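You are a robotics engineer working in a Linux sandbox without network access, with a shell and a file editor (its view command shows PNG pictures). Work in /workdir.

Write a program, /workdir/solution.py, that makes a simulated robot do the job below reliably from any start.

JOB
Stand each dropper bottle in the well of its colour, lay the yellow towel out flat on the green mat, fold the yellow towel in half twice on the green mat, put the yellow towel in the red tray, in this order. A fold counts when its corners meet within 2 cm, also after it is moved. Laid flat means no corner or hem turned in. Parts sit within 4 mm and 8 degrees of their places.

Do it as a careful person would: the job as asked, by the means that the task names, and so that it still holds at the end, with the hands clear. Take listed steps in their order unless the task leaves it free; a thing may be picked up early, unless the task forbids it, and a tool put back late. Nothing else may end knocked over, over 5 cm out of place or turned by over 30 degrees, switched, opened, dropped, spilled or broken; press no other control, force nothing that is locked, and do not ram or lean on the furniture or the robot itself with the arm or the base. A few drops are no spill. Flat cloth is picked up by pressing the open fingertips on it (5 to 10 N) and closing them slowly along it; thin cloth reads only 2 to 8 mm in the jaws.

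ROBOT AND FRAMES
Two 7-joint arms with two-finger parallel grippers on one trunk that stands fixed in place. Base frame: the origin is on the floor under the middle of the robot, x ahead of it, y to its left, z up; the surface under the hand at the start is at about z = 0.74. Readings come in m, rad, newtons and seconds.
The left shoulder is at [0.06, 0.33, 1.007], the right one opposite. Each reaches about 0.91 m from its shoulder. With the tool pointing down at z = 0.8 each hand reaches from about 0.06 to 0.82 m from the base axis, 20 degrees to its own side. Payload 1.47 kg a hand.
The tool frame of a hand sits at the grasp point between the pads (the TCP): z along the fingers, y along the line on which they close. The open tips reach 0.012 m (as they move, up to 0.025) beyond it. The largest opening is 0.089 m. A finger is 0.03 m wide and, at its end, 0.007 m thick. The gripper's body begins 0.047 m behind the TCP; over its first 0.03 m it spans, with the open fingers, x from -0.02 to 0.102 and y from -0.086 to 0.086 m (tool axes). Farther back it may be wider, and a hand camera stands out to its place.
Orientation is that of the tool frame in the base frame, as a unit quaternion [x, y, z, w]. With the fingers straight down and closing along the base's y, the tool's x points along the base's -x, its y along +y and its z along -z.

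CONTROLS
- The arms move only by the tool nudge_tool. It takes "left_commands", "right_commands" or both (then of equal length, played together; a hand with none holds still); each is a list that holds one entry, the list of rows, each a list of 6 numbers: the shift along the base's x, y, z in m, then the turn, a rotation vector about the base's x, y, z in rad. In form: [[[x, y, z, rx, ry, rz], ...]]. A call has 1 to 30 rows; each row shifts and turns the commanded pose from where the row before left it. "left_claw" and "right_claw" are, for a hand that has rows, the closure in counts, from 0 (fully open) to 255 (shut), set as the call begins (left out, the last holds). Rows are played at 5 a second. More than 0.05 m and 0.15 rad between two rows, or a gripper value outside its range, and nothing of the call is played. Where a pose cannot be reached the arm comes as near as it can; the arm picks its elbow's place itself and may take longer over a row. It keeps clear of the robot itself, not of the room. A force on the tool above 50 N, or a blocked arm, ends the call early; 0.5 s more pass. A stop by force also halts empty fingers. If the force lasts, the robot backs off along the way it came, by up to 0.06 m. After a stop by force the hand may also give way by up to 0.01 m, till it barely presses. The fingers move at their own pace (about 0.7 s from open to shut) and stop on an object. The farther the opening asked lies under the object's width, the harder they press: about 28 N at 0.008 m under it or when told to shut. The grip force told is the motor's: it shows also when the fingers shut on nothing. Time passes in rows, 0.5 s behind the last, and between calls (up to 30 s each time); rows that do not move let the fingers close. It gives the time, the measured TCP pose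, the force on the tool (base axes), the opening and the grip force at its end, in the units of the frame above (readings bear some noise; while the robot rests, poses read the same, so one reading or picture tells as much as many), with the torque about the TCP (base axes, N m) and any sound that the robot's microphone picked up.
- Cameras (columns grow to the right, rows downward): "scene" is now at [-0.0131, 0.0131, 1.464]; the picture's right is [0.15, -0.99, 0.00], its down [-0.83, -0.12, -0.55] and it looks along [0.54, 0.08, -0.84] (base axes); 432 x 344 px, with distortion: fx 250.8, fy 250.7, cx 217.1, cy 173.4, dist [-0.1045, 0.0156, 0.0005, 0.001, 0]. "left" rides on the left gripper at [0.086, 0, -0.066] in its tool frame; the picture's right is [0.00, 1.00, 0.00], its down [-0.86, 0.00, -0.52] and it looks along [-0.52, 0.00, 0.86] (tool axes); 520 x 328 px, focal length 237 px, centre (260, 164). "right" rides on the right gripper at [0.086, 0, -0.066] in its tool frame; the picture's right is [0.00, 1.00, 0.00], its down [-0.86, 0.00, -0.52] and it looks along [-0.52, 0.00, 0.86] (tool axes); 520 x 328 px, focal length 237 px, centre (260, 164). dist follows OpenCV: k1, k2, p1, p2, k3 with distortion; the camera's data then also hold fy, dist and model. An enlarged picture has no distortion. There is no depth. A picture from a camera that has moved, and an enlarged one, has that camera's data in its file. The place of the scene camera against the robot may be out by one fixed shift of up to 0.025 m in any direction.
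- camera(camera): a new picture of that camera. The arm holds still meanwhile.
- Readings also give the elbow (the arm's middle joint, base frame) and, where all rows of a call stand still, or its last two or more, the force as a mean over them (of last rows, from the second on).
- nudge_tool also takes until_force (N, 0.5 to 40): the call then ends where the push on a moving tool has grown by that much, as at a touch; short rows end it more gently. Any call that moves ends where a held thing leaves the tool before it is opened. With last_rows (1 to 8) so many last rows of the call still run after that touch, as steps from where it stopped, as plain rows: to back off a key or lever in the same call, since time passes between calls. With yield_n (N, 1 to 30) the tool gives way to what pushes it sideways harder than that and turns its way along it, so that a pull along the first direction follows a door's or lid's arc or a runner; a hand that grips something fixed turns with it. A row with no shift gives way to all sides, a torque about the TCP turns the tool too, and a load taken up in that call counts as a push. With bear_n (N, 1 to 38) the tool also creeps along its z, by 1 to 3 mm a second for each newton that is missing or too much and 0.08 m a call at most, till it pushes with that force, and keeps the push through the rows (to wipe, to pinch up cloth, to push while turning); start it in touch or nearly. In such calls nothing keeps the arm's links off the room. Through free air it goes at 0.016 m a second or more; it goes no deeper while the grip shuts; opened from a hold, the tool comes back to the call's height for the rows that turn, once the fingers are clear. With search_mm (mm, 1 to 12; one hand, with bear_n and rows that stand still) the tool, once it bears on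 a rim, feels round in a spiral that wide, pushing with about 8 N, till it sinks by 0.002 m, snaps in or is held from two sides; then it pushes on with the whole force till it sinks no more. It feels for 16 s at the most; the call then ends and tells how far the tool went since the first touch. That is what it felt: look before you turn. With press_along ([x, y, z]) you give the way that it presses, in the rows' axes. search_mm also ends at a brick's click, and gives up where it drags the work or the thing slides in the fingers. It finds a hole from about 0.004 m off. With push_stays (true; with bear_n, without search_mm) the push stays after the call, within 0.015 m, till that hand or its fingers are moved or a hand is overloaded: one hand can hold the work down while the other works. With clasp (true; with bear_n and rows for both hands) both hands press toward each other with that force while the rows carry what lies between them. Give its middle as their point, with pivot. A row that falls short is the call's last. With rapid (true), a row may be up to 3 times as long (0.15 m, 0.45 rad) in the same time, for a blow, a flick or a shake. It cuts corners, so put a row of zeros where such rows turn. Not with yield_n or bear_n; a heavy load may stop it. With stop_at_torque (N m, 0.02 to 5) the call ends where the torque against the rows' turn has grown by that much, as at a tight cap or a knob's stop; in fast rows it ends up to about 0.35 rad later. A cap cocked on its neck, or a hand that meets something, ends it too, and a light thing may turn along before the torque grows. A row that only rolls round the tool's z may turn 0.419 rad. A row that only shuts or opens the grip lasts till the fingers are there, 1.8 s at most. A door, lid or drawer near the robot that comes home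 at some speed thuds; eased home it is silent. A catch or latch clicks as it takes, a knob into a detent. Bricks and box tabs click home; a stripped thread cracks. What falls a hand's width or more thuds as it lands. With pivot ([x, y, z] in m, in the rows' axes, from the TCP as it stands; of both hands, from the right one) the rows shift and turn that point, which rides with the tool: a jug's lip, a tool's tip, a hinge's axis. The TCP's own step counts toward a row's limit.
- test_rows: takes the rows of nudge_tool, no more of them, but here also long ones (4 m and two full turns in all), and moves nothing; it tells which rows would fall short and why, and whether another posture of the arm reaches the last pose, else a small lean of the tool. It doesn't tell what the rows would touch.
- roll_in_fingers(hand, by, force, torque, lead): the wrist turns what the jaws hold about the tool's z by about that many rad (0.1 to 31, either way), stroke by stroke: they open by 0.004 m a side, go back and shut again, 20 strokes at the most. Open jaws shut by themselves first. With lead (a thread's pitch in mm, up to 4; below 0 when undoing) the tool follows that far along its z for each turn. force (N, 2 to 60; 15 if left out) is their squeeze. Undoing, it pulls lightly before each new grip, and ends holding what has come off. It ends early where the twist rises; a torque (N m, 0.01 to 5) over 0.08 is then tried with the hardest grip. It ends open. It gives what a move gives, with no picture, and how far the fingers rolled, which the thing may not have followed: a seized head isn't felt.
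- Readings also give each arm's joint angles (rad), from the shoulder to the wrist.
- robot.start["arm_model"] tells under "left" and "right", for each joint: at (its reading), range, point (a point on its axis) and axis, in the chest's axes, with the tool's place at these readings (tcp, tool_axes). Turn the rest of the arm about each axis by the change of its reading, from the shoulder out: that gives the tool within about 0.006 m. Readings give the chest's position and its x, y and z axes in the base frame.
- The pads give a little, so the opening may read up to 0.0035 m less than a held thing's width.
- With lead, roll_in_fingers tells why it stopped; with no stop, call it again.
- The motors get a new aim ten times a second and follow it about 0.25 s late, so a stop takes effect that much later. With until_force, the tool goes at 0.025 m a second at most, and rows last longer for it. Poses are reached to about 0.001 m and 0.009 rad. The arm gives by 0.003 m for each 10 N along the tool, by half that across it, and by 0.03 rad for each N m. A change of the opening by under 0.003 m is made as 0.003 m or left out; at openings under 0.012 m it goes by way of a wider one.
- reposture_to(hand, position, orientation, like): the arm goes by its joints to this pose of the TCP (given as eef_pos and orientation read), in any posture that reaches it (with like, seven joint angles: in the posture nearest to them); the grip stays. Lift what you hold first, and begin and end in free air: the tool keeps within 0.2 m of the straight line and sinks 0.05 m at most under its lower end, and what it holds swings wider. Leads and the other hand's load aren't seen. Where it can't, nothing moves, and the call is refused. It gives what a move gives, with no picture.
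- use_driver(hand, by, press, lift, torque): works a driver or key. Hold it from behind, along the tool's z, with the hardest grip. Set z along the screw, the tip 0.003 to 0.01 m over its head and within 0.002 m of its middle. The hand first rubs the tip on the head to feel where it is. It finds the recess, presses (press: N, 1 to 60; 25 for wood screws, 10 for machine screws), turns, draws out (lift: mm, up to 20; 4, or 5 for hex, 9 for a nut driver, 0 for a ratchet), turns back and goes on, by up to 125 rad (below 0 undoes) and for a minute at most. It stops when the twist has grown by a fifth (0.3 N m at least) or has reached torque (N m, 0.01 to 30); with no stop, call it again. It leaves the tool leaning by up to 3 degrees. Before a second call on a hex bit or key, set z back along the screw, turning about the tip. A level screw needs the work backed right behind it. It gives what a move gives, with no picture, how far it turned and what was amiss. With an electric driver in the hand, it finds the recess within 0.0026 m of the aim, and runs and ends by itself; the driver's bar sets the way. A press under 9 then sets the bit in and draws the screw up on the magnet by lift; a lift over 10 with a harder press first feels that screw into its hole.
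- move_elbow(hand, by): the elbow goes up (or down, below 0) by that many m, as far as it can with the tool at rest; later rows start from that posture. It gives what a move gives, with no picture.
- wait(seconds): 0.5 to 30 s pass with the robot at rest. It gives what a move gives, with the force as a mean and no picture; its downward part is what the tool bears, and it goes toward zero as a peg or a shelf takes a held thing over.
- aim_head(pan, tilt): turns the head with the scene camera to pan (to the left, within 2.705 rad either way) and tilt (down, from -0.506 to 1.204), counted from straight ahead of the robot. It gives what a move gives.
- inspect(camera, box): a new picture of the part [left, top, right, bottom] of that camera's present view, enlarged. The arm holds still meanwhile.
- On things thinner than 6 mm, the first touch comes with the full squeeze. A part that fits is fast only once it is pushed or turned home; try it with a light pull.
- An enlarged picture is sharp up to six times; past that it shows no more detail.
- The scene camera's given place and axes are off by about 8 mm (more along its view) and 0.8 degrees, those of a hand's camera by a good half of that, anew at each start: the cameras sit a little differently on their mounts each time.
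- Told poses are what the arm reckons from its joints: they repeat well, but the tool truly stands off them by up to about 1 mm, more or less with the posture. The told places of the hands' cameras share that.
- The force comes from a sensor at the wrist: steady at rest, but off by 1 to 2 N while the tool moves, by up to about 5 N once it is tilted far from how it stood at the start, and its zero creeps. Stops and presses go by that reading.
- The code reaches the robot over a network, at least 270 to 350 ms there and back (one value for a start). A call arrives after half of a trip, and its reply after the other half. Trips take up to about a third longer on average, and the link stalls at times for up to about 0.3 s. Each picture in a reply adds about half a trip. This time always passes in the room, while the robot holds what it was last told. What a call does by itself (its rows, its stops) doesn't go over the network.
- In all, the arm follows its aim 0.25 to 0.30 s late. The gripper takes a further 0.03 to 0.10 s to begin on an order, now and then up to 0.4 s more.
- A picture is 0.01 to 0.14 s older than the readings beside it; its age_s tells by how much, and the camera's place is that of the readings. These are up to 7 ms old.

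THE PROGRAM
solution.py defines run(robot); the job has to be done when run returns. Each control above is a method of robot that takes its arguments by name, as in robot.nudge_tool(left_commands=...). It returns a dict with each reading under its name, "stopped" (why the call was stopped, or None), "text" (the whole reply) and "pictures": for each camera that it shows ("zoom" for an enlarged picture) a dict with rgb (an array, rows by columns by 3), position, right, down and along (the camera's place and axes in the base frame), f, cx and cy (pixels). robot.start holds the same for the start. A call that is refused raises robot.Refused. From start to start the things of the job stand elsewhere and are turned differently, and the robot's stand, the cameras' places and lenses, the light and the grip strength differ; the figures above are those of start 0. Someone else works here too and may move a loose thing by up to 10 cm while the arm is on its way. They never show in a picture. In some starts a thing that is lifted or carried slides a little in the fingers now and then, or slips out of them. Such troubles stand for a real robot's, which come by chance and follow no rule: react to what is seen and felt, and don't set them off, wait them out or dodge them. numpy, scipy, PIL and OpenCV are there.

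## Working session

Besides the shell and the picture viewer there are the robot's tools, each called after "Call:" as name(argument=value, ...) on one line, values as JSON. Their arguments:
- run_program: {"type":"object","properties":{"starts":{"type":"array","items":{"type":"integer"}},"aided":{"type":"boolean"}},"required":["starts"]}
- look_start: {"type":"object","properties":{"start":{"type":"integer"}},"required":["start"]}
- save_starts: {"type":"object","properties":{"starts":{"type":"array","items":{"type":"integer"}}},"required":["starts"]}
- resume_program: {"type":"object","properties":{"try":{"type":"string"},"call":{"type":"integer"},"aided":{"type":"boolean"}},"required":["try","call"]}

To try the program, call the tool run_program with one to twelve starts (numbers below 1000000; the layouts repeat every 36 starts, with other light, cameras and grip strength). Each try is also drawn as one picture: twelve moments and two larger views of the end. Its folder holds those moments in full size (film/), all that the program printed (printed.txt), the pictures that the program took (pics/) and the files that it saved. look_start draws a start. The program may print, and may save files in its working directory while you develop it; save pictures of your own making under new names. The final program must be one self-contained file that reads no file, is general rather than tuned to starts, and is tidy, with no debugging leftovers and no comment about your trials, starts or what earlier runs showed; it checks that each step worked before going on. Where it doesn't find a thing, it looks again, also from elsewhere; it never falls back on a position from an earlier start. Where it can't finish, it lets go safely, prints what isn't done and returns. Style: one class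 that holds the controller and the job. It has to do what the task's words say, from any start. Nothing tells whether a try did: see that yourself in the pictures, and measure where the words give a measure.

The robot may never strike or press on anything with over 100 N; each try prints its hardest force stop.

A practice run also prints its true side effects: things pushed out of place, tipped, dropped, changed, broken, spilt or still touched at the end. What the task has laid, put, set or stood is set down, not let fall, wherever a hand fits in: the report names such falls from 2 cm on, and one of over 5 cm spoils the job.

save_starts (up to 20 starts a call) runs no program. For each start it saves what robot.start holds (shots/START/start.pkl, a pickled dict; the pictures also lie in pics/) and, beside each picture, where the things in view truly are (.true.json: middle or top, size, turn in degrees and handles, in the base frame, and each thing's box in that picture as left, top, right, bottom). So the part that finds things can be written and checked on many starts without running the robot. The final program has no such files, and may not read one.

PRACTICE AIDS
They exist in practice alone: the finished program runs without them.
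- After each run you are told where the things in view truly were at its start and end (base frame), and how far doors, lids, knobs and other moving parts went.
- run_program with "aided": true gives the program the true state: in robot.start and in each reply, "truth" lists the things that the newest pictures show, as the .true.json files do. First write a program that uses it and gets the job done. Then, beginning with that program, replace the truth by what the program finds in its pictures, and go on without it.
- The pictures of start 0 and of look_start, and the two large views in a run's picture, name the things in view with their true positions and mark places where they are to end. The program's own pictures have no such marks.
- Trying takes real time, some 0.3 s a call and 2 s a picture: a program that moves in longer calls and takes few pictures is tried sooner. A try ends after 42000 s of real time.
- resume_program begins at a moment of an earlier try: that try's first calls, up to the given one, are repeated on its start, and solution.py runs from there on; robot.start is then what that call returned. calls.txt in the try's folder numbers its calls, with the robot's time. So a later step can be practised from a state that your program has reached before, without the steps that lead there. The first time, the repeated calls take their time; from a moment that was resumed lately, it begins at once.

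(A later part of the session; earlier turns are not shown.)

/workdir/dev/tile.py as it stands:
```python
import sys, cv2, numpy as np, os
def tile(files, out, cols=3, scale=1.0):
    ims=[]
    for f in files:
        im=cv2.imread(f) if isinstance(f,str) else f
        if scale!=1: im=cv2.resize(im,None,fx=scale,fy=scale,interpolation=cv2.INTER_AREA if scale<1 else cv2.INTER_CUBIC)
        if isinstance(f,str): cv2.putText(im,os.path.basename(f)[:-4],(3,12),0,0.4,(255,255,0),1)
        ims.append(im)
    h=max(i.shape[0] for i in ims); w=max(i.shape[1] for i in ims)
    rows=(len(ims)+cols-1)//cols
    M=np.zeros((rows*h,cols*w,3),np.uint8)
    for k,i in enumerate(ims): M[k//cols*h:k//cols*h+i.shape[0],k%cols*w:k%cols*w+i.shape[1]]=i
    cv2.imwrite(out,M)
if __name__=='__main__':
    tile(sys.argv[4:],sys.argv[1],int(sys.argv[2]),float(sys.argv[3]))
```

```bash
cd /workdir; for k in 1 3 4 14; do echo == $k; grep -v "dragged\|survey\|tray" runs/027_start$k/log.txt | sed -e 's/ F\[[^]]*\]//g' -e 's/| l \[[^]]*\]//' -e 's/| r \[[^]]*\]//' -e 's/towel \[\[.*\]\] //' | cut -c1-170 | grep -v "landed\|stroked"; done
```

```text
== 1
[34 t=68 r=181] seen area 0.0178
    open 0.21 top 0.787 
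   plan FAILED [('left', 30), ('right', 30)] best {'left': [0.5, 0.7], 'right': [0.1, 0.2]}
   plan FAILED [('left', 30), ('right', 30)] best {'left': [1.2, 1.7], 'right': [0.1, 0.3]}
   plan FAILED [('left', 30), ('right', 30)] best {'left': [0.5, 0.7], 'right': [0.1, 0.2]}
[35 t=71 r=196] pair ('a', 1) ('c', 100) apart 0.195 way -1.0
[45 t=104 r=535] pinch l9/24 r9/20 l10/21 r9/15 l10/2 r10/11 => {'l': 0.0064, 'r': 0.0092}
[48 t=111 r=661] taut  w0.0037  w0.0039
[59 t=131 r=971] pinch l3/-9 r1/79 l4/-25 r4/-1 l2/-38 r6/-25 l3/33 r5/-25 => {'l': 0.0805, 'r': 0.0872}
[66 t=142 r=1010] seen area 0.0190
    open 0.21 top 0.795 
   plan FAILED [('left', 30), ('right', 30)] best {'left': [0.1, 0.3], 'right': [0.1, 0.2]}
   plan FAILED [('left', 30), ('right', 30)] best {'left': [1.2, 1.2], 'right': [0.1, 0.3]}
   plan FAILED [('left', 30), ('right', 30)] best {'left': [106.1, 134.5], 'right': [1.0, 1.0]}
[67 t=146 r=1023] pair ('a', 3) ('c', 27) apart 0.123 way -1.0
[74 t=176 r=1252] pinch l9/31 r9/2 l9/6 r10/4 => {'l': 0.0039, 'r': 0.006}
[77 t=184 r=1379] taut  w0.0032  w0.0039
[88 t=205 r=1639] pinch l5/-10 r4/-3 l5/-13 r5/7 l5/-12 r7/-3 l5/-22 r6/-17 => {'l': 0.0876, 'r': 0.0867}
[97 t=221 r=1695] seen area 0.0254
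    open 0.3 top 0.775 
   plan FAILED [('left', 30), ('right', 30)] best {'left': [0.5, 0.6], 'right': [0.4, 0.5]}
   plan FAILED [('left', 30), ('right', 30)] best {'left': [], 'right': [0.1, 0.2]}
   plan FAILED [('left', 30), ('right', 30)] best {'left': [], 'right': [0.1, 0.3]}
[98 t=225 r=1708] pair ('b', 1) ('a', 2) apart 0.204 way 1.0
[107 t=256 r=1953] pinch l9/-14 r9/-30 l10/-7 r9/-30 l10/-11 r10/-22 l10/-12 r10/10 => {'l': 0.0039, 'r': 0.008}
[110 t=264 r=2098] taut  w0.0032  w0.0032
[121 t=284 r=2385] pinch l5/-13 r-0/-30 l5/0 r3/34 l4/-2 r2/30 l3/-23 r3/-4 => {'l': 0.0872, 'r': 0.0876}
[128 t=296 r=2435] seen area 0.0268
    open 0.31 top 0.792 
   plan FAILED [('left', 30), ('right', 30)] best {'left': [2.8, 2.8], 'right': [1.2, 1.4]}
[129 t=301 r=2448] pair ('a', 0) ('c', 1) apart 0.256 way -1.0
[138 t=324 r=2610] pinch l9/-0 r9/-26 l10/-2 r10/-21 l10/4 r11/-2 => {'l': 0.0023, 'r': 0.0092}
[141 t=333 r=2743] taut  w0.0023  w0.0039
[152 t=354 r=3023] pinch l7/-17 r4/-43 l4/-21 r4/-18 l5/-5 r3/-46 l5/-9 r3/-27 => {'l': 0.0867, 'r': 0.0872}
[160 t=366 r=3072] seen area 0.0311
    open 0.37 top 0.773 
   plan FAILED [('left', 30), ('right', 30)] best {'left': [0.9, 1.1], 'right': []}
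   plan {'left': (22, 3.46, True), 'right': (5, 0.11, False)} cpu 0.5
[161 t=370 r=3084] pair ('d', 45) ('c', 3) apart 0.295 way 1.0
[169 t=394 r=3284] pinch l9/31 r10/11 l10/13 r9/14 => {'l': 0.0076, 'r': 0.0037}
[172 t=401 r=3377] taut  w0.0028  w0.0037
[183 t=421 r=3640] pinch l1/32 r4/14 l3/5 r4/12 l4/-2 r4/3 l5/-28 r5/-11 => {'l': 0.0867, 'r': 0.0872}
[190 t=432 r=3689] seen area 0.0377
    open 0.43 top 0.768 
   plan FAILED [('left', 30), ('right', 30)] best {'left': [3.0, 3.1], 'right': [0.1, 0.2]}
[191 t=436 r=3704] pair ('d', 37) ('a', 7) apart 0.201 way 1.0
[200 t=460 r=3865] pinch l10/-16 r10/-29 l10/-15 r9/-27 l11/-15 r9/11 => {'l': 0.0108, 'r': 0.0039}
[203 t=466 r=3939] taut  w0.0023  w0.0037
[214 t=487 r=4166] pinch l5/-16 r3/22 l5/-26 r4/-3 l4/13 r4/-6 l4/-3 r4/-35 => {'l': 0.0872, 'r': 0.0867}
[221 t=498 r=4202] seen area 0.0610
    open 0.7 top 0.767 
== 3
[37 t=70 r=193] seen area 0.0158
    open 0.19 top 0.804 
   plan FAILED [('left', 30), ('right', 30)] best {'left': [0.4, 0.7], 'right': [0.1, 0.1]}
   plan {'left': (24, 3.17, False), 'right': (21, 1.92, False)} cpu 1.8
[38 t=74 r=206] pair ('a', 3) ('c', 43) apart 0.135 way -1.0
[47 t=103 r=495] pinch l8/32 r10/2 l8/32 r11/-4 l8/30 r12/-6 l8/-15 r10/8 => {'l': 0.0044, 'r': 0.0087}
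[50 t=112 r=653] taut  w0.0036  w0.0044
[61 t=133 r=1025] pinch l5/-14 r0/-51 l5/-15 r1/-45 l5/-19 r4/12 l5/-20 r3/20 => {'l': 0.0872, 'r': 0.0864}
[68 t=145 r=1070] seen area 0.0231
    open 0.27 top 0.792 
   plan FAILED [('left', 30), ('right', 30)] best {'left': [0.9, 1.0], 'right': [0.1, 0.2]}
[69 t=149 r=1081] pair ('b', 2) ('c', 37) apart 0.205 way 1.0
[76 t=172 r=1277] pinch l9/14 r8/-32 l11/15 r9/-12 => {'l': 0.004, 'r': 0.0061}
[79 t=179 r=1400] taut  w0.004  w0.0044
[90 t=199 r=1762] pinch l3/18 r6/14 l4/13 r5/-21 l4/-36 r4/-23 l2/21 r5/-0 => {'l': 0.0868, 'r': 0.0868}
   plan FAILED [('left', 3)] best {'left': [0.1, 0.1]}
   plan FAILED [('right', 8)] best {'right': [0.1, 0.2]}
[93 t=204 r=1790] seen NONE
    open 0.34 top 0.789 
== 4
[36 t=65 r=183] seen area 0.0182
    open 0.21 top 0.788 
   plan FAILED [('left', 30), ('right', 30)] best {'left': [0.7, 1.0], 'right': [1.0, 1.2]}
[37 t=68 r=198] pair ('a', 5) ('c', 92) apart 0.200 way 1.0
[44 t=90 r=395] pinch l9/38 r8/-24 l10/4 r9/-0 => {'l': 0.0111, 'r': 0.0059}
[47 t=97 r=513] taut  w0.0092  w0.0049
[58 t=116 r=808] pinch l3/-43 r4/5 l3/-34 r6/1 l4/-34 r5/2 l4/-26 r5/-5 => {'l': 0.0867, 'r': 0.0875}
[65 t=127 r=856] seen area 0.0219
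    open 0.25 top 0.798 
   plan FAILED [('left', 30), ('right', 30)] best {'left': [0.3, 0.4], 'right': [0.3, 0.3]}
   plan FAILED [('left', 30), ('right', 30)] best {'left': [0.7, 0.8], 'right': [0.2, 0.2]}
   plan FAILED [('left', 30), ('right', 30)] best {'left': [2.7, 2.8], 'right': [1.9, 1.9]}
[66 t=132 r=879] pair ('a', 2) ('c', 69) apart 0.217 way 1.0
[75 t=160 r=1065] pinch l10/18 r8/-33 l8/-3 r8/-30 l10/2 r9/-8 => {'l': 0.0105, 'r': 0.0073}
[78 t=167 r=1177] taut  w0.0043  w0.0027
[89 t=187 r=1475] pinch l4/-2 r2/-24 l5/-7 r1/-1 l4/-18 r3/25 l3/-19 r4/-10 => {'l': 0.0872, 'r': 0.0867}
[97 t=198 r=1522] seen area 0.0318
    open 0.36 top 0.776 
   plan FAILED [('left', 30), ('right', 30)] best {'left': [2.0, 2.0], 'right': [1.1, 1.1]}
[98 t=203 r=1534] pair ('a', 2) ('d', 0) apart 0.266 way -1.0
[106 t=227 r=1714] pinch l9/17 r10/1 => {'l': 0.0111, 'r': 0.0019}
[109 t=233 r=1772] taut  w0.0111  w0.0
[120 t=253 r=1908] seen area 0.0212
    open 0.24 top 0.801 
   plan FAILED [('left', 30), ('right', 30)] best {'left': [0.5, 0.5], 'right': [2.2, 2.3]}
   plan FAILED [('left', 30), ('right', 30)] best {'left': [0.4, 0.4], 'right': [0.5, 0.5]}
   plan FAILED [('left', 30), ('right', 30)] best {'left': [0.8, 0.9], 'right': [0.5, 0.6]}
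   plan FAILED [('left', 30), ('right', 30)] best {'left': [0.5, 0.5], 'right': []}
   plan FAILED [('left', 30), ('right', 30)] best {'left': [2.2, 2.2], 'right': [0.5, 0.6]}
   plan FAILED [('left', 30), ('right', 30)] best {'left': [0.5, 0.5], 'right': [3.1, 3.1]}
   plan FAILED [('left', 30), ('right', 30)] best {'left': [1.6, 1.9], 'right': [2.2, 2.3]}
[121 t=258 r=1937] pair ('a', 42) ('b', 26) apart 0.182 way 1.0
[130 t=295 r=2185] pinch l8/-25 r8/-31 l9/-9 r10/-24 l9/-10 r10/9 => {'l': 0.0116, 'r': 0.0049}
   (132 nudge_tool) stopped in row 8 (left hand): the held thing left the tool; the commanded pose is now the measured one
[143 t=315 r=2418] seen area 0.0226
    open 0.26 top 0.804 
   plan FAILED [('left', 30), ('right', 30)] best {'left': [2.0, 2.1], 'right': [0.1, 0.2]}
   plan FAILED [('left', 30), ('right', 30)] best {'left': [0.5, 0.6], 'right': [2.1, 2.2]}
   plan FAILED [('left', 30), ('right', 30)] best {'left': [0.8, 0.9], 'right': [2.1, 2.2]}
[145 t=320 r=2437] pair ('b', 26) ('c', 6) apart 0.197 way 1.0
[153 t=350 r=2666] pinch l10/6 r7/-19 l9/2 r10/11 => {'l': 0.0027, 'r': 0.0043}
[156 t=357 r=2778] taut  w0.0027  w0.0043
[167 t=376 r=3045] pinch l7/-13 r4/-7 l6/-20 r5/-9 l4/-29 r5/-5 l4/12 r5/9 => {'l': 0.0867, 'r': 0.0867}
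[175 t=388 r=3086] seen area 0.0520
    open 0.59 top 0.782 
   plan FAILED [('left', 30), ('right', 30)] best {'left': [0.1, 0.3], 'right': [1715.9]}
[176 t=393 r=3098] pair ('a', 8) ('d', 0) apart 0.238 way -1.0
[183 t=416 r=3256] pinch l9/14 r9/-9 => {'l': 0.0027, 'r': 0.0051}
[186 t=421 r=3334] taut  w0.0027  w0.0041
   (195 nudge_tool) right hand out of reach, approached as far as the arm can: row 1 (row 1: the arm is stretched; short by 0.003 m and 0.0 rad)
   (196 nudge_tool) right hand out of reach, approached as far as the arm can: row 1 (row 1: the arm is stretched; short by 0.007 m and 0.017 rad)
   (197 nudge_tool) right hand out of reach, approached as far as the arm can: row 1 (row 1: the arm is stretched; short by 0.004 m and 0.0 rad)
[197 t=441 r=3548] pinch l5/-13 r5/-21 l4/-5 r5/-34 l5/-7 r6/-40 l3/-3 r4/-46 => {'l': 0.0845, 'r': 0.0856}
   (199 nudge_tool) right hand out of reach, approached as far as the arm can: row 2 (row 2: joint 4 at its end (1 is at the shoulder); short by 0.039
[206 t=454 r=3593] seen area 0.0644
    open 0.72 top 0.779 
   plan FAILED [('left', 30), ('right', 30)] best {'left': [2.8, 2.8], 'right': [4.7, 4.8]}
[207 t=459 r=3607] pair ('b', 31) ('c', 1) apart 0.250 way 1.0
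[214 t=482 r=3769] pinch l10/14 r11/11 => {'l': 0.0027, 'r': 0.0089}
[217 t=488 r=3834] taut  w0.0027  w0.0049
[230 t=509 r=4054] pinch l3/-13 r3/32 l4/-11 r3/25 l4/-18 r4/-6 l6/18 r5/-42 => {'l': 0.0853, 'r': 0.0872}
[238 t=521 r=4101] seen area 0.0704
    open 0.79 top 0.766 
== 14
[40 t=66 r=188] seen area 0.0149
    open 0.19 top 0.834 
   plan {'right': (28, 3.03, False), 'left': (0, 3.57, True)} cpu 0.9
   plan FAILED [('left', 30), ('right', 30)] best {'left': [105.1, 105.3], 'right': [3.1, 3.1]}
[41 t=70 r=198] pair ('c', 70) ('d', 11) apart 0.204 way 1.0
[53 t=99 r=574] pinch l8/31 r4/-30 l9/22 r9/-37 l11/1 r11/-20 l9/2 r8/20 l10/4 r8/-18 l11/-4 r8/3 => {'l': 0.0096, 'r': 0.0069}
[56 t=105 r=667] taut  w0.0081  w0.0024
[67 t=125 r=976] pinch l3/-25 r6/-39 l2/-22 r6/-39 l1/-16 r4/-9 l2/-28 r6/-5 => {'l': 0.0873, 'r': 0.0864}
[74 t=133 r=1012] seen area 0.0429
    open 0.5 top 0.776 
   plan FAILED [('left', 30), ('right', 30)] best {'left': [0.8, 1.9], 'right': [0.5, 0.5]}
[75 t=137 r=1021] pair ('a', 2) ('b', 86) apart 0.204 way -1.0
[83 t=158 r=1134] pinch l10/3 r10/10 => {'l': 0.0036, 'r': 0.0036}
[86 t=163 r=1222] taut  w0.0036  w0.0027
   (93 nudge_tool) the right forearm leant on something, up to 8 N
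   (94 nudge_tool) the right forearm leant on something, up to 16 N
   (95 nudge_tool) the left forearm leant on something, up to 13 N
   (96 nudge_tool) the left forearm leant on something, up to 13 N
[97 t=184 r=1512] pinch l0/7 r2/-2 l2/36 r2/-35 l3/-26 r3/-17 l4/-38 r3/-39 => {'l': 0.0867, 'r': 0.0867}
   plan FAILED [('left', 3)] best {'left': [0.2, 0.3]}
   plan FAILED [('right', 8)] best {'right': [0.1, 0.3]}
[100 t=187 r=1535] seen NONE
    open 0.59 top 0.774 
```

```bash
cd /workdir && cat src/head.py src/core.py
```

```text
"""Racks the dropper bottles, then spreads the towel, folds it twice and puts it in the tray."""
from itertools import combinations, product

import cv2
import numpy as np
from scipy import ndimage
from scipy.optimize import least_squares, linear_sum_assignment, minimize
from scipy.spatial.transform import Rotation

HANDS = ('left', 'right')
SIDE = {'left': 1.0, 'right': -1.0}
UP = np.array([0.0, 0.0, 1.0])
RED, GREEN, BLUE = range(3)
JAW_SPAN = 0.089
CAMERA_AT = np.array([0.086, 0.0, -0.066])  # in the tool frame
SIGHT = 0.32                                # tool tilt at which its camera has a clear view straight down
# Balls that enclose a hand: x, y, z in the tool frame, and radius.
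HAND_BALLS = np.array([
    [0, 0, -0.02, 0.022], [0, 0.035, -0.06, 0.022], [0, -0.035, -0.06, 0.022],
    [0, 0.025, -0.1, 0.036], [0, -0.025, -0.1, 0.036], [0, 0, -0.15, 0.045],
    [-0.05, 0, -0.11, 0.028], [0.086, 0, -0.068, 0.022], [0.06, 0, -0.1, 0.015]])
# The middles of the wells' rings, from the middle of the stand's foot, lowest row first.
WELLS = np.array([(x, y, z) for x, z, count in ((-0.046, 0.0238, 3), (0.0, 0.0397, 4), (0.046, 0.0556, 4))
                  for y in 0.042 * (np.arange(count) - (count - 1) / 2)])
RING_RADIUS = 0.0189
WELL_DEPTH = 0.016
STAND_HALF = np.array([0.069, 0.085])
# A bottle's outline (foot, both flanks, top): height, radius, and angle round its axis from the seen side.
BOTTLE_OUTLINE = np.array([
    [(0.0, 0.0125, angle) for angle in np.linspace(-1.1, 1.1, 6)],
    *([(height, 0.0125, side) for height in (0.002, 0.007, 0.012, 0.038, 0.042, 0.046)] for side in (-1.57, 1.57)),
    [(height, radius, side * angle) for side in (-1, 1)
     for height, radius, angle in ((0.046, 0.0125, 2.0), (0.063, 0.0086, 1.7), (0.064, 0.0086, 2.3))]])
BOTTLE_FLANKS = np.array([(height, 0.0125, side) for height in np.linspace(0.012, 0.046, 8) for side in (-1.57, 1.57)])
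BOTTLE_TOP = np.array([(height, radius, angle) for height, radius, count in ((0.064, 0.0086, 24), (0.077, 0.003, 10))
                       for angle in np.arange(count) * 2 * np.pi / count])
BOTTLE_HEIGHT = 0.077
CAP_FOOT = 0.054                             # height on a bottle at which the finger tips grip its cap
CAP_OPENING = 0.032
TOWEL_SIDE = 0.3
PINCH = 0.05                                 # opening for a pinch of cloth
PINCH_INSET = 0.039                          # of a pinch's middle from the hem
CREASE_PINCH = 0.043
TRAY_SIDE = 0.216
TRAY_HEIGHT = 0.028


class Job:
    """The controller of the two arms, and the job done with it."""

    def __init__(self, robot):
        self.robot = robot
        self.state = robot.start
        self.model = {hand: self.read_model(hand) for hand in HANDS}
        self.mount = {hand: np.eye(4) for hand in HANDS}
        self.lens = {hand: self.read_lens(hand) for hand in HANDS}
        self.table_z = 0.74
        self.mat_z = 0.742
        self.wall_y = self.model['left']['point'][0, 1] + 0.16  # taken as near until it is seen
        self.front_x = 0.0
        self.boxes = {}                                          # to keep clear of: centre, yaw, half sides, height
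        self.wood = None
        self.mat = self.mat_size = self.mat_yaw = None
        self.stand = self.stand_yaw = self.well_colours = None
        self.feet = {}
        self.refuted = []
        self.racked = []
        self.held = None                                         # the held bottle's foot, in the tool frame
        self.tray = self.tray_yaw = None

    # ------------------------------------------------------------------ poses

    @staticmethod
    def frame(place, yaw=0.0, tilt=0.0):
        """Tool pointing down, its camera side towards yaw, its fingers tilted that way."""
        pose = np.eye(4)
        pose[:3, :3] = Rotation.from_euler('ZYX', [yaw, -tilt, np.pi]).as_matrix()
        pose[:3, 3] = place
        return pose

    @staticmethod
    def moved(pose, shift=(0, 0, 0), turn=(0, 0, 0), to=None):
        """The pose shifted (or put at a place) and turned about the base's axes."""
        new = pose.copy()
        new[:3, :3] = Rotation.from_rotvec(turn).as_matrix() @ pose[:3, :3]
        new[:3, 3] = (pose[:3, 3] if to is None else np.asarray(to)) + shift
        return new

    @staticmethod
    def step(a, b):
        """Shift and rotation vector from pose(s) a to pose(s) b."""
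        turn = Rotation.from_matrix(b[..., :3, :3] @ np.swapaxes(a[..., :3, :3], -1, -2))
        return np.concatenate([b[..., :3, 3] - a[..., :3, 3], turn.as_rotvec()], -1)

    @staticmethod
    def unit(vector):
        return vector / (np.linalg.norm(vector, axis=-1, keepdims=True) + 1e-12)

    @staticmethod
    def heading(vector):
        return np.arctan2(vector[1], vector[0])

    @staticmethod
    def towards(angle):
        return np.array([np.cos(angle), np.sin(angle)])

    @staticmethod
    def wrapped(angle):
        return (angle + np.pi) % (2 * np.pi) - np.pi

    def beyond(self, points, centre, yaw, half):
        """How far points lie outside a level rectangle, along each of its two axes."""
        axes = np.array([self.towards(yaw), self.towards(yaw + np.pi / 2)])
        return np.abs((points[..., :2] - centre[:2]) @ axes.T) - half

    @staticmethod
    def tip_reach(opening):
        """How far the finger tips stand beyond the TCP."""
        return 0.025 - 0.013 * (opening / JAW_SPAN) ** 3

    def pose(self, hand):
        pose = np.eye(4)
        pose[:3, :3] = Rotation.from_quat(self.state[hand + '_orientation']).as_matrix()
        pose[:3, 3] = self.state[hand + '_eef_pos']
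        return pose

    def joints(self, hand):
        return np.array(self.state[hand + '_joint angles'])

    def width(self, hand):
        return self.state[hand + '_width']

    def force(self, hand):
        return np.array(self.state[hand + '_ft_force'])

    # ------------------------------------------------------------- kinematics

    def read_model(self, hand):
        start = self.robot.start
        model = {key: np.array(value, float) for key, value in start['arm_model'][hand].items()}
        model['point'] += start['chest position']
        model['tcp'] += start['chest position']
        model['axis'] = self.unit(model['axis'])
        model['tool_axes'] = Rotation.from_matrix(model['tool_axes'].T).as_matrix()
        return model

    def forward(self, hand, q):
        """Joint points, joint axes and tool poses for a stack of postures."""
        model = self.model[hand]
        turn, shift = np.tile(np.eye(3), (len(q), 1, 1)), np.zeros((len(q), 3))
        points, axes = np.zeros((2, len(q), 7, 3))
        for j in range(7):
            points[:, j] = turn @ model['point'][j] + shift
            axes[:, j] = turn @ model['axis'][j]
            spin = Rotation.from_rotvec(axes[:, j] * (q[:, [j]] - model['at'][j])).as_matrix()
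            turn = spin @ turn
            shift = np.einsum('nij,nj->ni', spin, shift - points[:, j]) + points[:, j]
        tool = np.tile(np.eye(4), (len(q), 1, 1))
        tool[:, :3, :3] = turn @ model['tool_axes']
        tool[:, :3, 3] = turn @ model['tcp'] + shift
        return points, axes, tool

    def inverse(self, hand, q, poses, swivel=None, rounds=3):
        """Postures near q for the poses, and the misses. Swivel swings the elbow inwards."""
        low, high = self.model[hand]['range'].T
        scale = np.array([1, 1, 1, 0.3, 0.3, 0.3])
        for _ in range(rounds):
            points, axes, tool = self.forward(hand, q)
            error = self.step(tool, poses) * scale
            miss = np.linalg.norm(error, axis=1)
            slope = np.concatenate([np.cross(axes, tool[:, None, :3, 3] - points), axes], 2) * scale
            if swivel is not None:
                line = self.unit(points[:, 4] - points[:, 0])
                inward = self.unit(np.cross(line, UP)) * SIDE[hand]
                upward = np.cross(inward, line) * SIDE[hand]
                a, b = (((points[:, 3] - points[:, 0]) * v).sum(1, keepdims=True) for v in (inward, upward))
                across = (inward * b - upward * a) / (a * a + b * b)
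                swing = (np.cross(axes, points[:, [3]] - points) * across[:, None]).sum(2, keepdims=True)
                swing[:, 3:] = 0
                slope = np.concatenate([slope, 0.1 * swing], 2)
                error = np.c_[error, 0.1 * (swivel - np.arctan2(a, b)[:, 0])]
            normal = slope.transpose(0, 2, 1) @ slope + 1e-4 * np.eye(error.shape[1])
            change = (slope @ np.linalg.solve(normal, error[..., None]))[..., 0]
            change *= np.minimum(1, 0.4 / (np.abs(change).max(1, keepdims=True) + 1e-9))
            q = np.clip(q + change, low, high)
        return q, miss

    def follow(self, hand, q, paths, parts=6):
        """The postures an arm runs through along straight paths, and its worst miss."""
        trail, worst = [q], np.zeros(len(q))
        for k in range(paths.shape[1] - 1):
            step = self.step(paths[:, k], paths[:, k + 1])
            for share in np.arange(1, parts + 1) / parts:
                poses = paths[:, k].copy()
                poses[:, :3, 3] += share * step[:, :3]
                poses[:, :3, :3] = Rotation.from_rotvec(share * step[:, 3:]).as_matrix() @ poses[:, :3, :3]
                q, miss = self.inverse(hand, q, poses, rounds=4)
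                worst = np.maximum(worst, miss)
                trail.append(q)
        return np.stack(trail, 1), worst

    def balls(self, hand, q):
        """Balls (x, y, z, radius) around an arm: base to forearm, wrist, then hand."""
        points, axes, tool = self.forward(hand, q.reshape(-1, 7))
        shoulder, elbow, wrist, flange = (points[:, j] for j in (0, 3, 4, 6))
        hub, bulge, back, cheek = (SIDE[hand] * axes[:, j] for j in (1, 3, 4, 5))
        arm = [(shoulder - 0.2 * UP, 0.065), (shoulder - 0.1 * UP, 0.065), (shoulder, 0.065),
               (shoulder + 0.055 * hub, 0.06), ((shoulder + elbow) / 2, 0.06), (elbow, 0.06),
               (elbow + 0.08 * bulge, 0.062), (wrist + 0.27 * back + 0.055 * bulge, 0.062),
               (wrist + 0.17 * back, 0.055), (wrist + 0.08 * back + 0.04 * cheek, 0.045),
               (wrist + 0.055 * cheek, 0.05), (wrist, 0.05), (flange - 0.11 * tool[:, :3, 2], 0.045),
               (flange - 0.04 * tool[:, :3, 2], 0.045)]
        arm += [(tool[:, :3, :3] @ ball[:3] + tool[:, :3, 3], ball[3]) for ball in HAND_BALLS]
        balls = np.stack([np.c_[centre, np.full(len(centre), radius)] for centre, radius in arm], 1)
        return balls.reshape(q.shape[:-1] + balls.shape[1:])

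    @staticmethod
    def gap(a, b):
        """The least distance between two sets of balls."""
        a, b = a[..., :, None, :], b[..., None, :, :]
        return (np.linalg.norm(a[..., :3] - b[..., :3], axis=-1) - a[..., 3] - b[..., 3]).min((-1, -2))

    @staticmethod
    def squeeze(room, least, easy):
        """A cost that is zero with easy room, one with the least, and prohibitive below."""
        return np.clip((easy - room) / (easy - least), 0, None) ** 2 + 100 * (room < least)

    def strain(self, hand, q, balls):
        """The cost of postures for being near joint limits, the room or the robot itself."""
        low, high = self.model[hand]['range'].T
        centres, radii = balls[..., :3], balls[..., 3]
        cost = self.squeeze(np.minimum(q - low, high - q).min(-1), 0.15, 0.75)
        cost += self.squeeze(q[..., 3], 0.6, 0.9)
        cost += self.squeeze(self.gap(balls[..., :5, :], balls[..., 9:, :]), 0.005, 0.04)
        mast = np.linalg.norm(centres[..., :2] - [-0.04, 0], axis=-1) - radii - 0.05
        cost += self.squeeze(mast.min(-1), 0.0, 0.03)
        cost += self.squeeze((centres[..., 4:, 2] - radii[..., 4:]).min(-1) - self.table_z, 0.003, 0.01)
        cost += self.squeeze(self.wall_y - (centres[..., 1] + radii).max(-1), 0.004, 0.035)
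        cost += self.squeeze(self.elbow_room(balls), 0.012, 0.06)
        for *rectangle, height in self.boxes.values():
            outside = np.concatenate([self.beyond(centres, *rectangle), centres[..., 2:] - self.table_z - height], -1)
            cost += self.squeeze((np.linalg.norm(np.maximum(outside, 0), axis=-1) - radii).min(-1), 0.002, 0.015)
        return cost

    def elbow_room(self, balls):
        """How far an elbow stays from the wall; it swings unforeseeably once over the shoulder."""
        limit = min(self.wall_y, self.model['left']['point'][0, 1] + 0.17)
        return limit - (balls[..., 5:9, 1] + balls[..., 5:9, 3]).max(-1)

    def in_reach(self, hand, pose):
        """The pose, its tool tipped away from the shoulder as far as the reach demands."""
        shoulder = self.model[hand]['point'][0]
        axis = self.unit(np.cross(pose[:3, 3] - shoulder, UP))
        for angle in np.arange(0, 1.4, 0.05):
            tipped = self.moved(pose, turn=axis * angle)
            along = tipped[:3, 2]
            span = tipped[:3, 3] - 0.247 * along - shoulder
            if np.hypot(span @ along, np.linalg.norm(np.cross(span, along)) - 0.076) < 0.615:
                break
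        return tipped

    # --------------------------------------------------------------- planning

    def rate(self, hand, paths, costs):
        """Rates each path from several postures; the first of each is the one rows lead to."""
        paths, now = np.array(paths), self.joints(hand)
        count = len(paths)
        lead = np.stack([np.tile(self.pose(hand), (count, 1, 1)), paths[:, 0]], 1)
        by_rows, miss = self.follow(hand, np.tile(now, (count, 1)), lead, parts=10)
        entries, misses = [by_rows], [miss]
        swivels = (0.35, 0.7, 1.05) if hand == 'left' else (-0.4, 0.0, 0.5)
        for swivel, bend in product(swivels, (-1, 1)):
            seed = np.array([1.4 * bend * np.sign(swivel), 0.6 * bend, -1.4 * bend * np.sign(swivel), 1.9, 0, 1.3, 0])
            q, miss = self.inverse(hand, np.tile(seed, (count, 1)), paths[:, 0], swivel, rounds=18)
            entries.append(now + np.linspace(0, 1, 11)[:, None] * (q - now)[:, None])
            misses.append(miss)
        entry, miss = np.concatenate(entries), np.concatenate(misses)
        index = np.tile(np.arange(count), len(entries))
        by_joints = np.arange(len(index)) >= count
        keep = miss < 0.002
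        entry, index, by_joints = entry[keep], index[keep], by_joints[keep]
        if not len(index):
            return []
        trail, miss = self.follow(hand, entry[:, -1], paths[index])
        balls, entry_balls = self.balls(hand, trail), self.balls(hand, entry)
        on_entry = self.strain(hand, entry, entry_balls)
        heights = entry_balls[:, :, -len(HAND_BALLS), 2]
        sag = heights[:, [0, -1]].min(1) - heights.min(1)
        cost = (np.asarray(costs)[index] + self.strain(hand, trail, balls).max(1) + 100 * (miss > 0.002)
                + 0.3 * np.maximum(on_entry.max(1) - on_entry[:, 0], 0) + 30 * (sag > 0.035)
                + 0.15 * by_joints + 0.02 * np.abs(entry[:, -1] - now).sum(1))
        return [dict(index=index[k], path=paths[index[k]], posture=entry[k, -1], by_joints=by_joints[k],
                     cost=cost[k], balls=balls[k], entry=entry_balls[k]) for k in np.argsort(cost)[:40]]

    def plan(self, choices):
        """Picks for each hand one of its (paths, costs), clear of the other arm; None if none is."""
        rated = {hand: [option for option in self.rate(hand, *choices[hand]) if option['cost'] < 25]
                 for hand in choices}
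        best, least = None, 25.0
        for options in product(*rated.values()):
            plan = dict(zip(rated, options))
            cost = sum(option['cost'] for option in options)
            if cost >= least:
                continue
            left, right = (plan.get(hand) or dict.fromkeys(
                ('entry', 'balls'), self.balls(hand, self.joints(hand)[None])) for hand in HANDS)
            cost += self.squeeze(self.gap(left['balls'], right['balls']).min(), 0.004, 0.04)
            left_first = min(self.gap(left['entry'], right['entry'][:1]).min(),
                             self.gap(left['entry'][-1:], right['entry']).min())
            right_first = min(self.gap(left['entry'][:1], right['entry']).min(),
                              self.gap(left['entry'], right['entry'][-1:]).min())
            cost += 0.3 * self.squeeze(max(left_first, right_first), 0.004, 0.04)
            if cost < least:
                order = HANDS if left_first > right_first else HANDS[::-1]
                best, least = {hand: plan[hand] for hand in order if hand in plan}, cost
        return best

    def enter(self, plan, opening=None):
        """Brings the hands to the first poses of a plan, in the planned postures."""
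        for hand, option in plan.items():
            first = option['path'][0]
            if option['by_joints']:
                self.reposture(hand, first, option['posture'])
            if not self.move({hand: [first]}, opening=opening):
                return False
        return True

    def travel(self, hand, poses, costs=None, opening=None):
        """Takes a free hand to the easiest of the poses."""
        plan = self.plan({hand: ([[pose] for pose in poses], costs or [0.0] * len(poses))})
        return plan is not None and self.enter(plan, opening)

    # ----------------------------------------------------------------- motion

    def call(self, control, **arguments):
        reply = getattr(self.robot, control)(**arguments)
        if 'left_eef_pos' in reply:
            self.state = reply
        return reply

    def reposture(self, hand, pose, posture):
        try:
            self.call('reposture_to', hand=hand, position=pose[:3, 3].tolist(), like=posture.tolist(),
                      orientation=Rotation.from_matrix(pose[:3, :3]).as_quat().tolist())
        except self.robot.Refused:
            return False
        return not self.state['stopped']

    def play(self, rows, opening=None, **options):
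        """Plays rows for one or both hands; False if a call was cut short."""
        for first in range(0, len(next(iter(rows.values()))), 30):
            arguments = dict(options)
            for hand in rows:
                arguments[hand + '_commands'] = [np.asarray(rows[hand][first:first + 30], float).tolist()]
                if opening is not None:
                    arguments[hand + '_claw'] = int(np.clip(round(255 * (1 - opening / JAW_SPAN)), 0, 255))
            reply = self.call('nudge_tool', **arguments)
            if reply['stopped'] or 'out of reach' in reply['text']:
                return False
        return True

    def shun_wall(self, path):
        """Swings the left elbow inwards first where a path would take it close to the wall."""
        pose, now = self.pose('left'), self.joints('left')[None]
        for swivel in (None, 0.5, 0.8, 1.1):
            posture = now if swivel is None else self.inverse('left', now, pose[None], swivel, rounds=18)[0]
            trail, _ = self.follow('left', posture, np.array([[pose, *path]]))
            if self.elbow_room(self.balls('left', trail)).min() > 0.005:
                if swivel is not None:
                    self.reposture('left', pose, posture[0])
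                return

    def move(self, paths, speed=0.24, settle=0, **options):
        """Moves the hands together in straight lines through their poses."""
        if 'left' in paths and self.pose('left')[2, 3] > self.table_z + 0.07 and not self.holds_bottle():
            self.shun_wall(paths['left'])
        steps = {hand: self.step(np.array([self.pose(hand), *path[:-1]]), np.array(path))
                 for hand, path in paths.items()}
        stack = np.array(list(steps.values()))
        counts = np.maximum(np.linalg.norm(stack[..., :3], axis=-1) / (0.2 * speed),
                            np.linalg.norm(stack[..., 3:], axis=-1) / 0.14).max(0)
        counts = np.maximum(np.ceil(counts), 1).astype(int)
        rows = {hand: np.r_[np.repeat(step / counts[:, None], counts, 0), np.zeros((settle, 6))]
                for hand, step in steps.items()}
        return self.play(rows, **options)

    def leave(self, paths, speed=0.1):
        """Moves hands away from what they have let go of, also where its leaving ends a call."""
        for k in range(len(next(iter(paths.values())))):
            leg = {hand: path[k:k + 1] for hand, path in paths.items()}
            if not self.move(leg, speed) and 'left the tool' in self.state['text']:
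                self.move(leg, speed)

    def shift(self, hands, by, **options):
        return self.move({hand: [self.moved(self.pose(hand), by)] for hand in hands}, **options)

    def stay(self, hands, rows=1, **options):
        return self.play({hand: np.zeros((rows, 6)) for hand in hands}, **options)

    def park(self, hand):
        """Lifts a free hand and takes it to its own side, out of the other's way."""
        self.rise([hand])
        place = np.array([0.33, 0.3 if hand == 'left' else -0.4, 1.08])
        if np.linalg.norm(self.pose(hand)[:3, 3] - place) > 0.02:
            self.travel(hand, [self.frame(place, yaw) for yaw in (0.0, -0.6, 0.6)], [0.0, 0.1, 0.1])

    def rise(self, hands, height=0.2):
        low = [hand for hand in hands if self.pose(hand)[2, 3] < self.table_z + height - 0.01]
        if low:
            tops = {hand: self.moved(self.pose(hand), to=[*self.pose(hand)[:2, 3], self.table_z + height])
                    for hand in low}
            self.move({hand: [self.in_reach(hand, top)] for hand, top in tops.items()})

    def unfold_arms(self):
        """Swings the left elbow away from the wall, then turns both hands' cameras outwards."""
        self.shun_wall([self.moved(self.pose('left'), [0, 0.02, 0])])
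        self.park('right')
        self.park('left')
```

```bash
cd /workdir && cat dev/off.py dev/fake.py dev/tv.py | head -120; grep -n "^(9[0-5]," runs/027_start9/joints.txt | cut -c1-330; echo; grep -n "^(9[0-9],\|^(8[6-9]," runs/027_start14/joints.txt | cut -c1-250
```

```text
"offline helpers"
import sys,pickle,types,numpy as np,cv2,glob,json,os
sys.path.insert(0,'/workdir/dev')
from tile import tile
def module():
    parts=[p for p in ('head','core','vision','survey','bottles','towel','fold','tail') if os.path.exists(f'/workdir/src/{p}.py')]
    m=types.ModuleType('sol'); exec(compile(''.join(open(f'/workdir/src/{p}.py').read() for p in parts),'sol','exec'),m.__dict__); return m
M=module()
def job(k=3):
    r=types.SimpleNamespace(start=pickle.load(open(f'/workdir/shots/{k}/start.pkl','rb')),Refused=Exception)
    r.camera=lambda camera: dict(r.start)
    return M.Job(r)
def things(k):
    T={}
    for cam in ('scene','left','right'):
        for t in json.load(open(f'/workdir/shots/{k}/pics/000_{cam}.true.json'))['things']: T.setdefault(t['name'],{}).update(t)
    return T
def load(run,pat='*'):
    D=[pickle.load(open(f,'rb'))|{'file':f} for f in sorted(glob.glob(f'/workdir/runs/{run}/d*_{pat}.pkl'))]
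    for d in D:
        for v in d.values():
            if isinstance(v,dict) and 'rgb' in v: v['tones']=M.Job.tones(v['rgb'])
    return D
def bgr(p): return np.ascontiguousarray(p['rgb'][...,::-1])
def show(ims,cols=3,scale=1.0): tile(ims,'/workdir/dev/v.png',cols,scale)
def draw(j,t,corners=None,c=None,half=0.22,marks=(),text=''):
    c=j.mat if c is None else c
    pts=j.grid(c,half,0.001,j.mat_z+0.002); im=np.nan_to_num(j.sample(t['picture'],pts))[::-1,::-1,::-1].astype(np.uint8).copy(); n=im.shape[0]
    P=lambda p: (int(round(n-1-(p[1]-pts[0,0,1])*1000)),int(round(n-1-(p[0]-pts[0,0,0])*1000)))
    for p in t['outline'][::6]: cv2.circle(im,P(p),0,(255,0,255),-1)
    for x in j.tips(t):
        cv2.line(im,P(x['place']-0.004*j.towards(x['inward'])),P(x['place']-0.012*j.towards(x['inward'])),(255,255,255),1); cv2.putText(im,'%d'%min(9,x['rating']*10),P(x['place']-0.022*j.towards(x['inward'])+[-.004,.004]),0,0.4,(255,255,255),1)
    for i,p in enumerate(corners if corners is not None else []): cv2.circle(im,P(p),3,(0,0,255),1); cv2.putText(im,'abcd'[i],P(np.array(p[:2])+[0,-.005]),0,0.4,(0,0,255),1)
    for p in marks: cv2.circle(im,P(p),9,(255,128,0),1)
    cv2.putText(im,text,(3,14),0,0.45,(255,255,255),1)
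    return im
def pics(run,cam='*'):
    out={}
    for f in sorted(glob.glob(f'/workdir/runs/{run}/pics/*_{cam}.png')):
        p=json.load(open(f[:-3]+'json')); p['rgb']=cv2.imread(f)[...,::-1].copy(); told=np.eye(4)
        told[:3,:3]=M.Rotation.from_matrix(np.column_stack([p[k] for k in ('right','down','along')])).as_matrix(); told[:3,3]=p['position']
        n,c=os.path.basename(f)[:-4].split('_')[:2]; out[int(n),c]=dict(p,told=told,camera=c,tones=M.Job.tones(p['rgb']))
    return out
NAMES='white black brown pink purple blue teal green yellow orange red'.split()
np.set_printoptions(precision=4,suppress=True,linewidth=170)
from off import *
import time
def fake(mx,my,k=3):
    j=job(k); j.mat=np.array([mx,my]); j.mat_size=np.array([.36,.36]); j.mat_yaw=0.; j.wall_y=my+0.475; j.state=dict(j.state)
    j.boxes={}
    for h,p,sw in (('left',[0.33,0.3,1.08],0.7),('right',[0.33,-0.4,1.08],0.0)):
        put(j,h,j.frame(p),sw)
    return j
def put(j,h,pose,sw):
    seed=np.array([-1.4*np.sign(sw),-0.6,1.4*np.sign(sw),1.9,0,1.3,0])
    q,m=j.inverse(h,seed[None],pose[None],sw,rounds=30); setq(j,h,q[0])
def setq(j,h,q):
    T=j.forward(h,q[None])[2][0]
    j.state[h+'_joint angles']=list(q); j.state[h+'_eef_pos']=list(T[:3,3]); j.state[h+'_orientation']=list(M.Rotation.from_matrix(T[:3,:3]).as_quat())
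"towel views of runs: python3 tv.py run k k k"
from off import *
def views(run):
    D=load(run); out=[]; j=job(int(run.split('start')[1])%36)
    for i,d in enumerate(D):
        if 'towel' not in d: continue
        j.mat,j.mat_size,j.mat_yaw,j.mat_z,j.wall_y=d['geo']; j.mount=d['mount']; t=d['towel']; T=d['truth'].get('yellow towel',{})
        marks=next((e['marks'] for e in D[i+1:i+3] if 'marks' in e),[])
        c=j.mat if np.abs(t['middle']-j.mat).max()<0.08 else t['middle']
        out.append(draw(j,t,T.get('own_corners'),c,0.21,marks,f"{run[4:]} #{len(out)} n{d['n']} {T.get('lies_open')} A{t['area']:.3f}"))
    return out
if __name__=='__main__':
    R=[views(f'{sys.argv[1]}_start{k}') for k in sys.argv[2:]]; n=max(map(len,R))
    if len(R)==1: show(R[0],min(n,4),0.9)
    else: show([im for r in R for im in r+[r[0]*0]*(n-len(r))],n,min(1,1800/420/n))
72:(90, 'nudge_tool', [1.484, 0.408, -0.909, 2.424, 0.637, 0.539, -1.45], [0.36, 0.272, 0.178, 2.433, 0.517, 0.379, 1.52], [0.4224, 0.1269, 0.7578], [0.731, -0.683, 0.003, -0.005], 0.187, 1, None)
73:(91, 'nudge_tool', [1.548, 0.361, -0.937, 2.489, 0.609, 0.497, -1.403], [0.368, 0.236, 0.199, 2.494, 0.548, 0.347, 1.517], [0.4041, 0.1267, 0.7576], [0.731, -0.682, 0.006, -0.007], 0.178, 4, None)
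74:(92, 'nudge_tool', [1.695, 0.241, -1.121, 2.505, 0.408, 0.564, -1.265], [0.377, 0.136, 0.176, 2.503, 0.494, 0.447, 1.581], [0.4013, 0.1279, 0.7894], [0.731, -0.683, 0.002, -0.002], 0.14, 3, None)
75:(93, 'nudge_tool', [1.737, 0.215, -1.168, 2.501, 0.353, 0.574, -1.223], [0.375, 0.113, 0.171, 2.498, 0.48, 0.464, 1.59], [0.4035, 0.1271, 0.7976], [0.731, -0.683, 0.004, -0.005], 0.131, 1, None)
76:(94, 'nudge_tool', [1.644, -0.243, -1.093, 2.452, -0.319, 0.798, -0.724], [0.365, -0.089, 0.154, 2.457, 0.386, 0.693, 1.702], [0.4047, 0.1244, 0.8748], [0.728, -0.685, 0.014, -0.009], -0.002, 2, None)
77:(95, 'reposture_to', [-0.794, -0.431, 1.307, 2.435, 0.543, 0.867, -1.381], [0.365, -0.089, 0.154, 2.457, 0.386, 0.693, 1.702], [0.4048, 0.1245, 0.8745], [0.728, -0.686, 0.014, -0.01], 0.157, 0, [-0.8310877461138264, -0.4855856599189803, 1.3339787193667338, 2.4274967754361567, 0.6051280548871688, 0.8982640534331682, -1.4272971

68:(86, 'nudge_tool', [-0.845, -0.574, 1.072, 1.974, 0.499, 1.48, -1.525], [-0.826, -0.45, 1.203, 1.888, 0.424, 1.438, 1.85], [0.4202, 0.1163, 1.0566], [-0.687, 0.727, 0.0, 0.0], 0.167, 19, None)
69:(87, 'nudge_tool', [-0.534, -0.897, 0.902, 2.349, 0.667, 1.478, -1.573], [-0.478, -0.768, 0.99, 2.262, 0.63, 1.405, 1.815], [0.3197, 0.1137, 0.9973], [-0.684, 0.73, -0.001, -0.001], 0.182, 6, None)
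70:(88, 'nudge_tool', [-1.854, -0.855, 2.082, 1.836, 0.885, 1.014, -1.78], [-1.852, -0.871, 2.14, 1.744, 0.85, 1.026, 1.543], [0.5678, 0.1136, 0.7934], [-0.685, 0.728, 0.0, 0.001], 0.263, 11, None)
71:(89, 'nudge_tool', [-1.803, -0.813, 2.107, 1.95, 0.901, 0.929, -1.799], [-1.785, -0.853, 2.142, 1.852, 0.892, 0.955, 1.522], [0.541, 0.1152, 0.7756], [-0.684, 0.729, -0.002, -0.001], 0.262, 5, None)
72:(90, 'nudge_tool', [-1.805, -0.815, 2.107, 1.946, 0.899, 0.932, -1.798], [-1.787, -0.852, 2.143, 1.852, 0.892, 0.956, 1.52], [0.5415, 0.1145, 0.776], [-0.684, 0.729, -0.001, -0.001], 0.262, 4, None)
73:(91, 'nudge_tool', [-1.82, -0.829, 2.117, 1.925, 0.904, 0.935, -1.798], [-1.808, -0.873, 2.152, 1.822, 0.888, 0.972, 1.525], [0.5463, 0.1134, 0.7734], [-0.683, 0.73, -0.001, -0.001], 0.264, 1, None)
74:(92, 'nudge_tool', [-1.845, -0.846, 2.129, 1.899, 0.909, 0.941, -1.799], [-1.833, -0.89, 2.159, 1.792, 0.892, 0.984, 1.524], [0.5528, 0.1129, 0.7706], [-0.683, 0.73, -0.001, -0.001], 0.265, 1, None)
75:(93, 'nudge_tool', [-1.871, -0.864, 2.14, 1.869, 0.913, 0.948, -1.801], [-1.855, -0.906, 2.168, 1.765, 0.897, 0.99, 1.522], [0.5608, 0.1143, 0.7685], [-0.685, 0.729, -0.002, -0.001], 0.265, 1, None)
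76:(94, 'nudge_tool', [-1.885, -0.878, 2.147, 1.855, 0.925, 0.934, -1.805], [-1.895, -0.929, 2.18, 1.717, 0.897, 1.023, 1.522], [0.5686, 0.1149, 0.7662], [-0.686, 0.728, -0.008, 0.006], 0.267, 1, None)
77:(95, 'nudge_tool', [-1.918, -0.899, 2.161, 1.81, 0.922, 0.963, -1.801], [-1.923, -0.948, 2.19, 1.686, 0.902, 1.031, 1.52], [0.5741, 0.1123, 0.7628], [-0.684, 0.73, -0.002, -0.001], 0.267, 1, None)
78:(96, 'nudge_tool', [-1.957, -0.929, 2.178, 1.761, 0.922, 0.988, -1.798], [-1.96, -0.976, 2.206, 1.634, 0.904, 1.063, 1.525], [0.5817, 0.1119, 0.7571], [-0.684, 0.73, 0.003, -0.007], 0.267, 1, None)
79:(97, 'nudge_tool', [-2.016, -0.969, 2.194, 1.67, 0.92, 1.025, -1.787], [-2.021, -1.019, 2.217, 1.538, 0.904, 1.101, 1.532], [0.6011, 0.1104, 0.7565], [-0.684, 0.73, 0.003, -0.009], 0.265, 4, None)
80:(98, 'nudge_tool', [-1.981, -0.911, 2.138, 1.677, 0.873, 1.073, -1.766], [-1.993, -0.967, 2.164, 1.539, 0.869, 1.155, 1.548], [0.6015, 0.1107, 0.7942], [-0.684, 0.73, 0.001, -0.005], 0.258, 3, None)
81:(99, 'nudge_tool', [-1.934, -0.801, 2.025, 1.623, 0.761, 1.222, -1.709], [-1.969, -0.85, 2.082, 1.482, 0.766, 1.302, 1.602], [0.6016, 0.1116, 0.8796], [-0.684, 0.73, 0.003, -0.004], 0.238, 2, None)
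```

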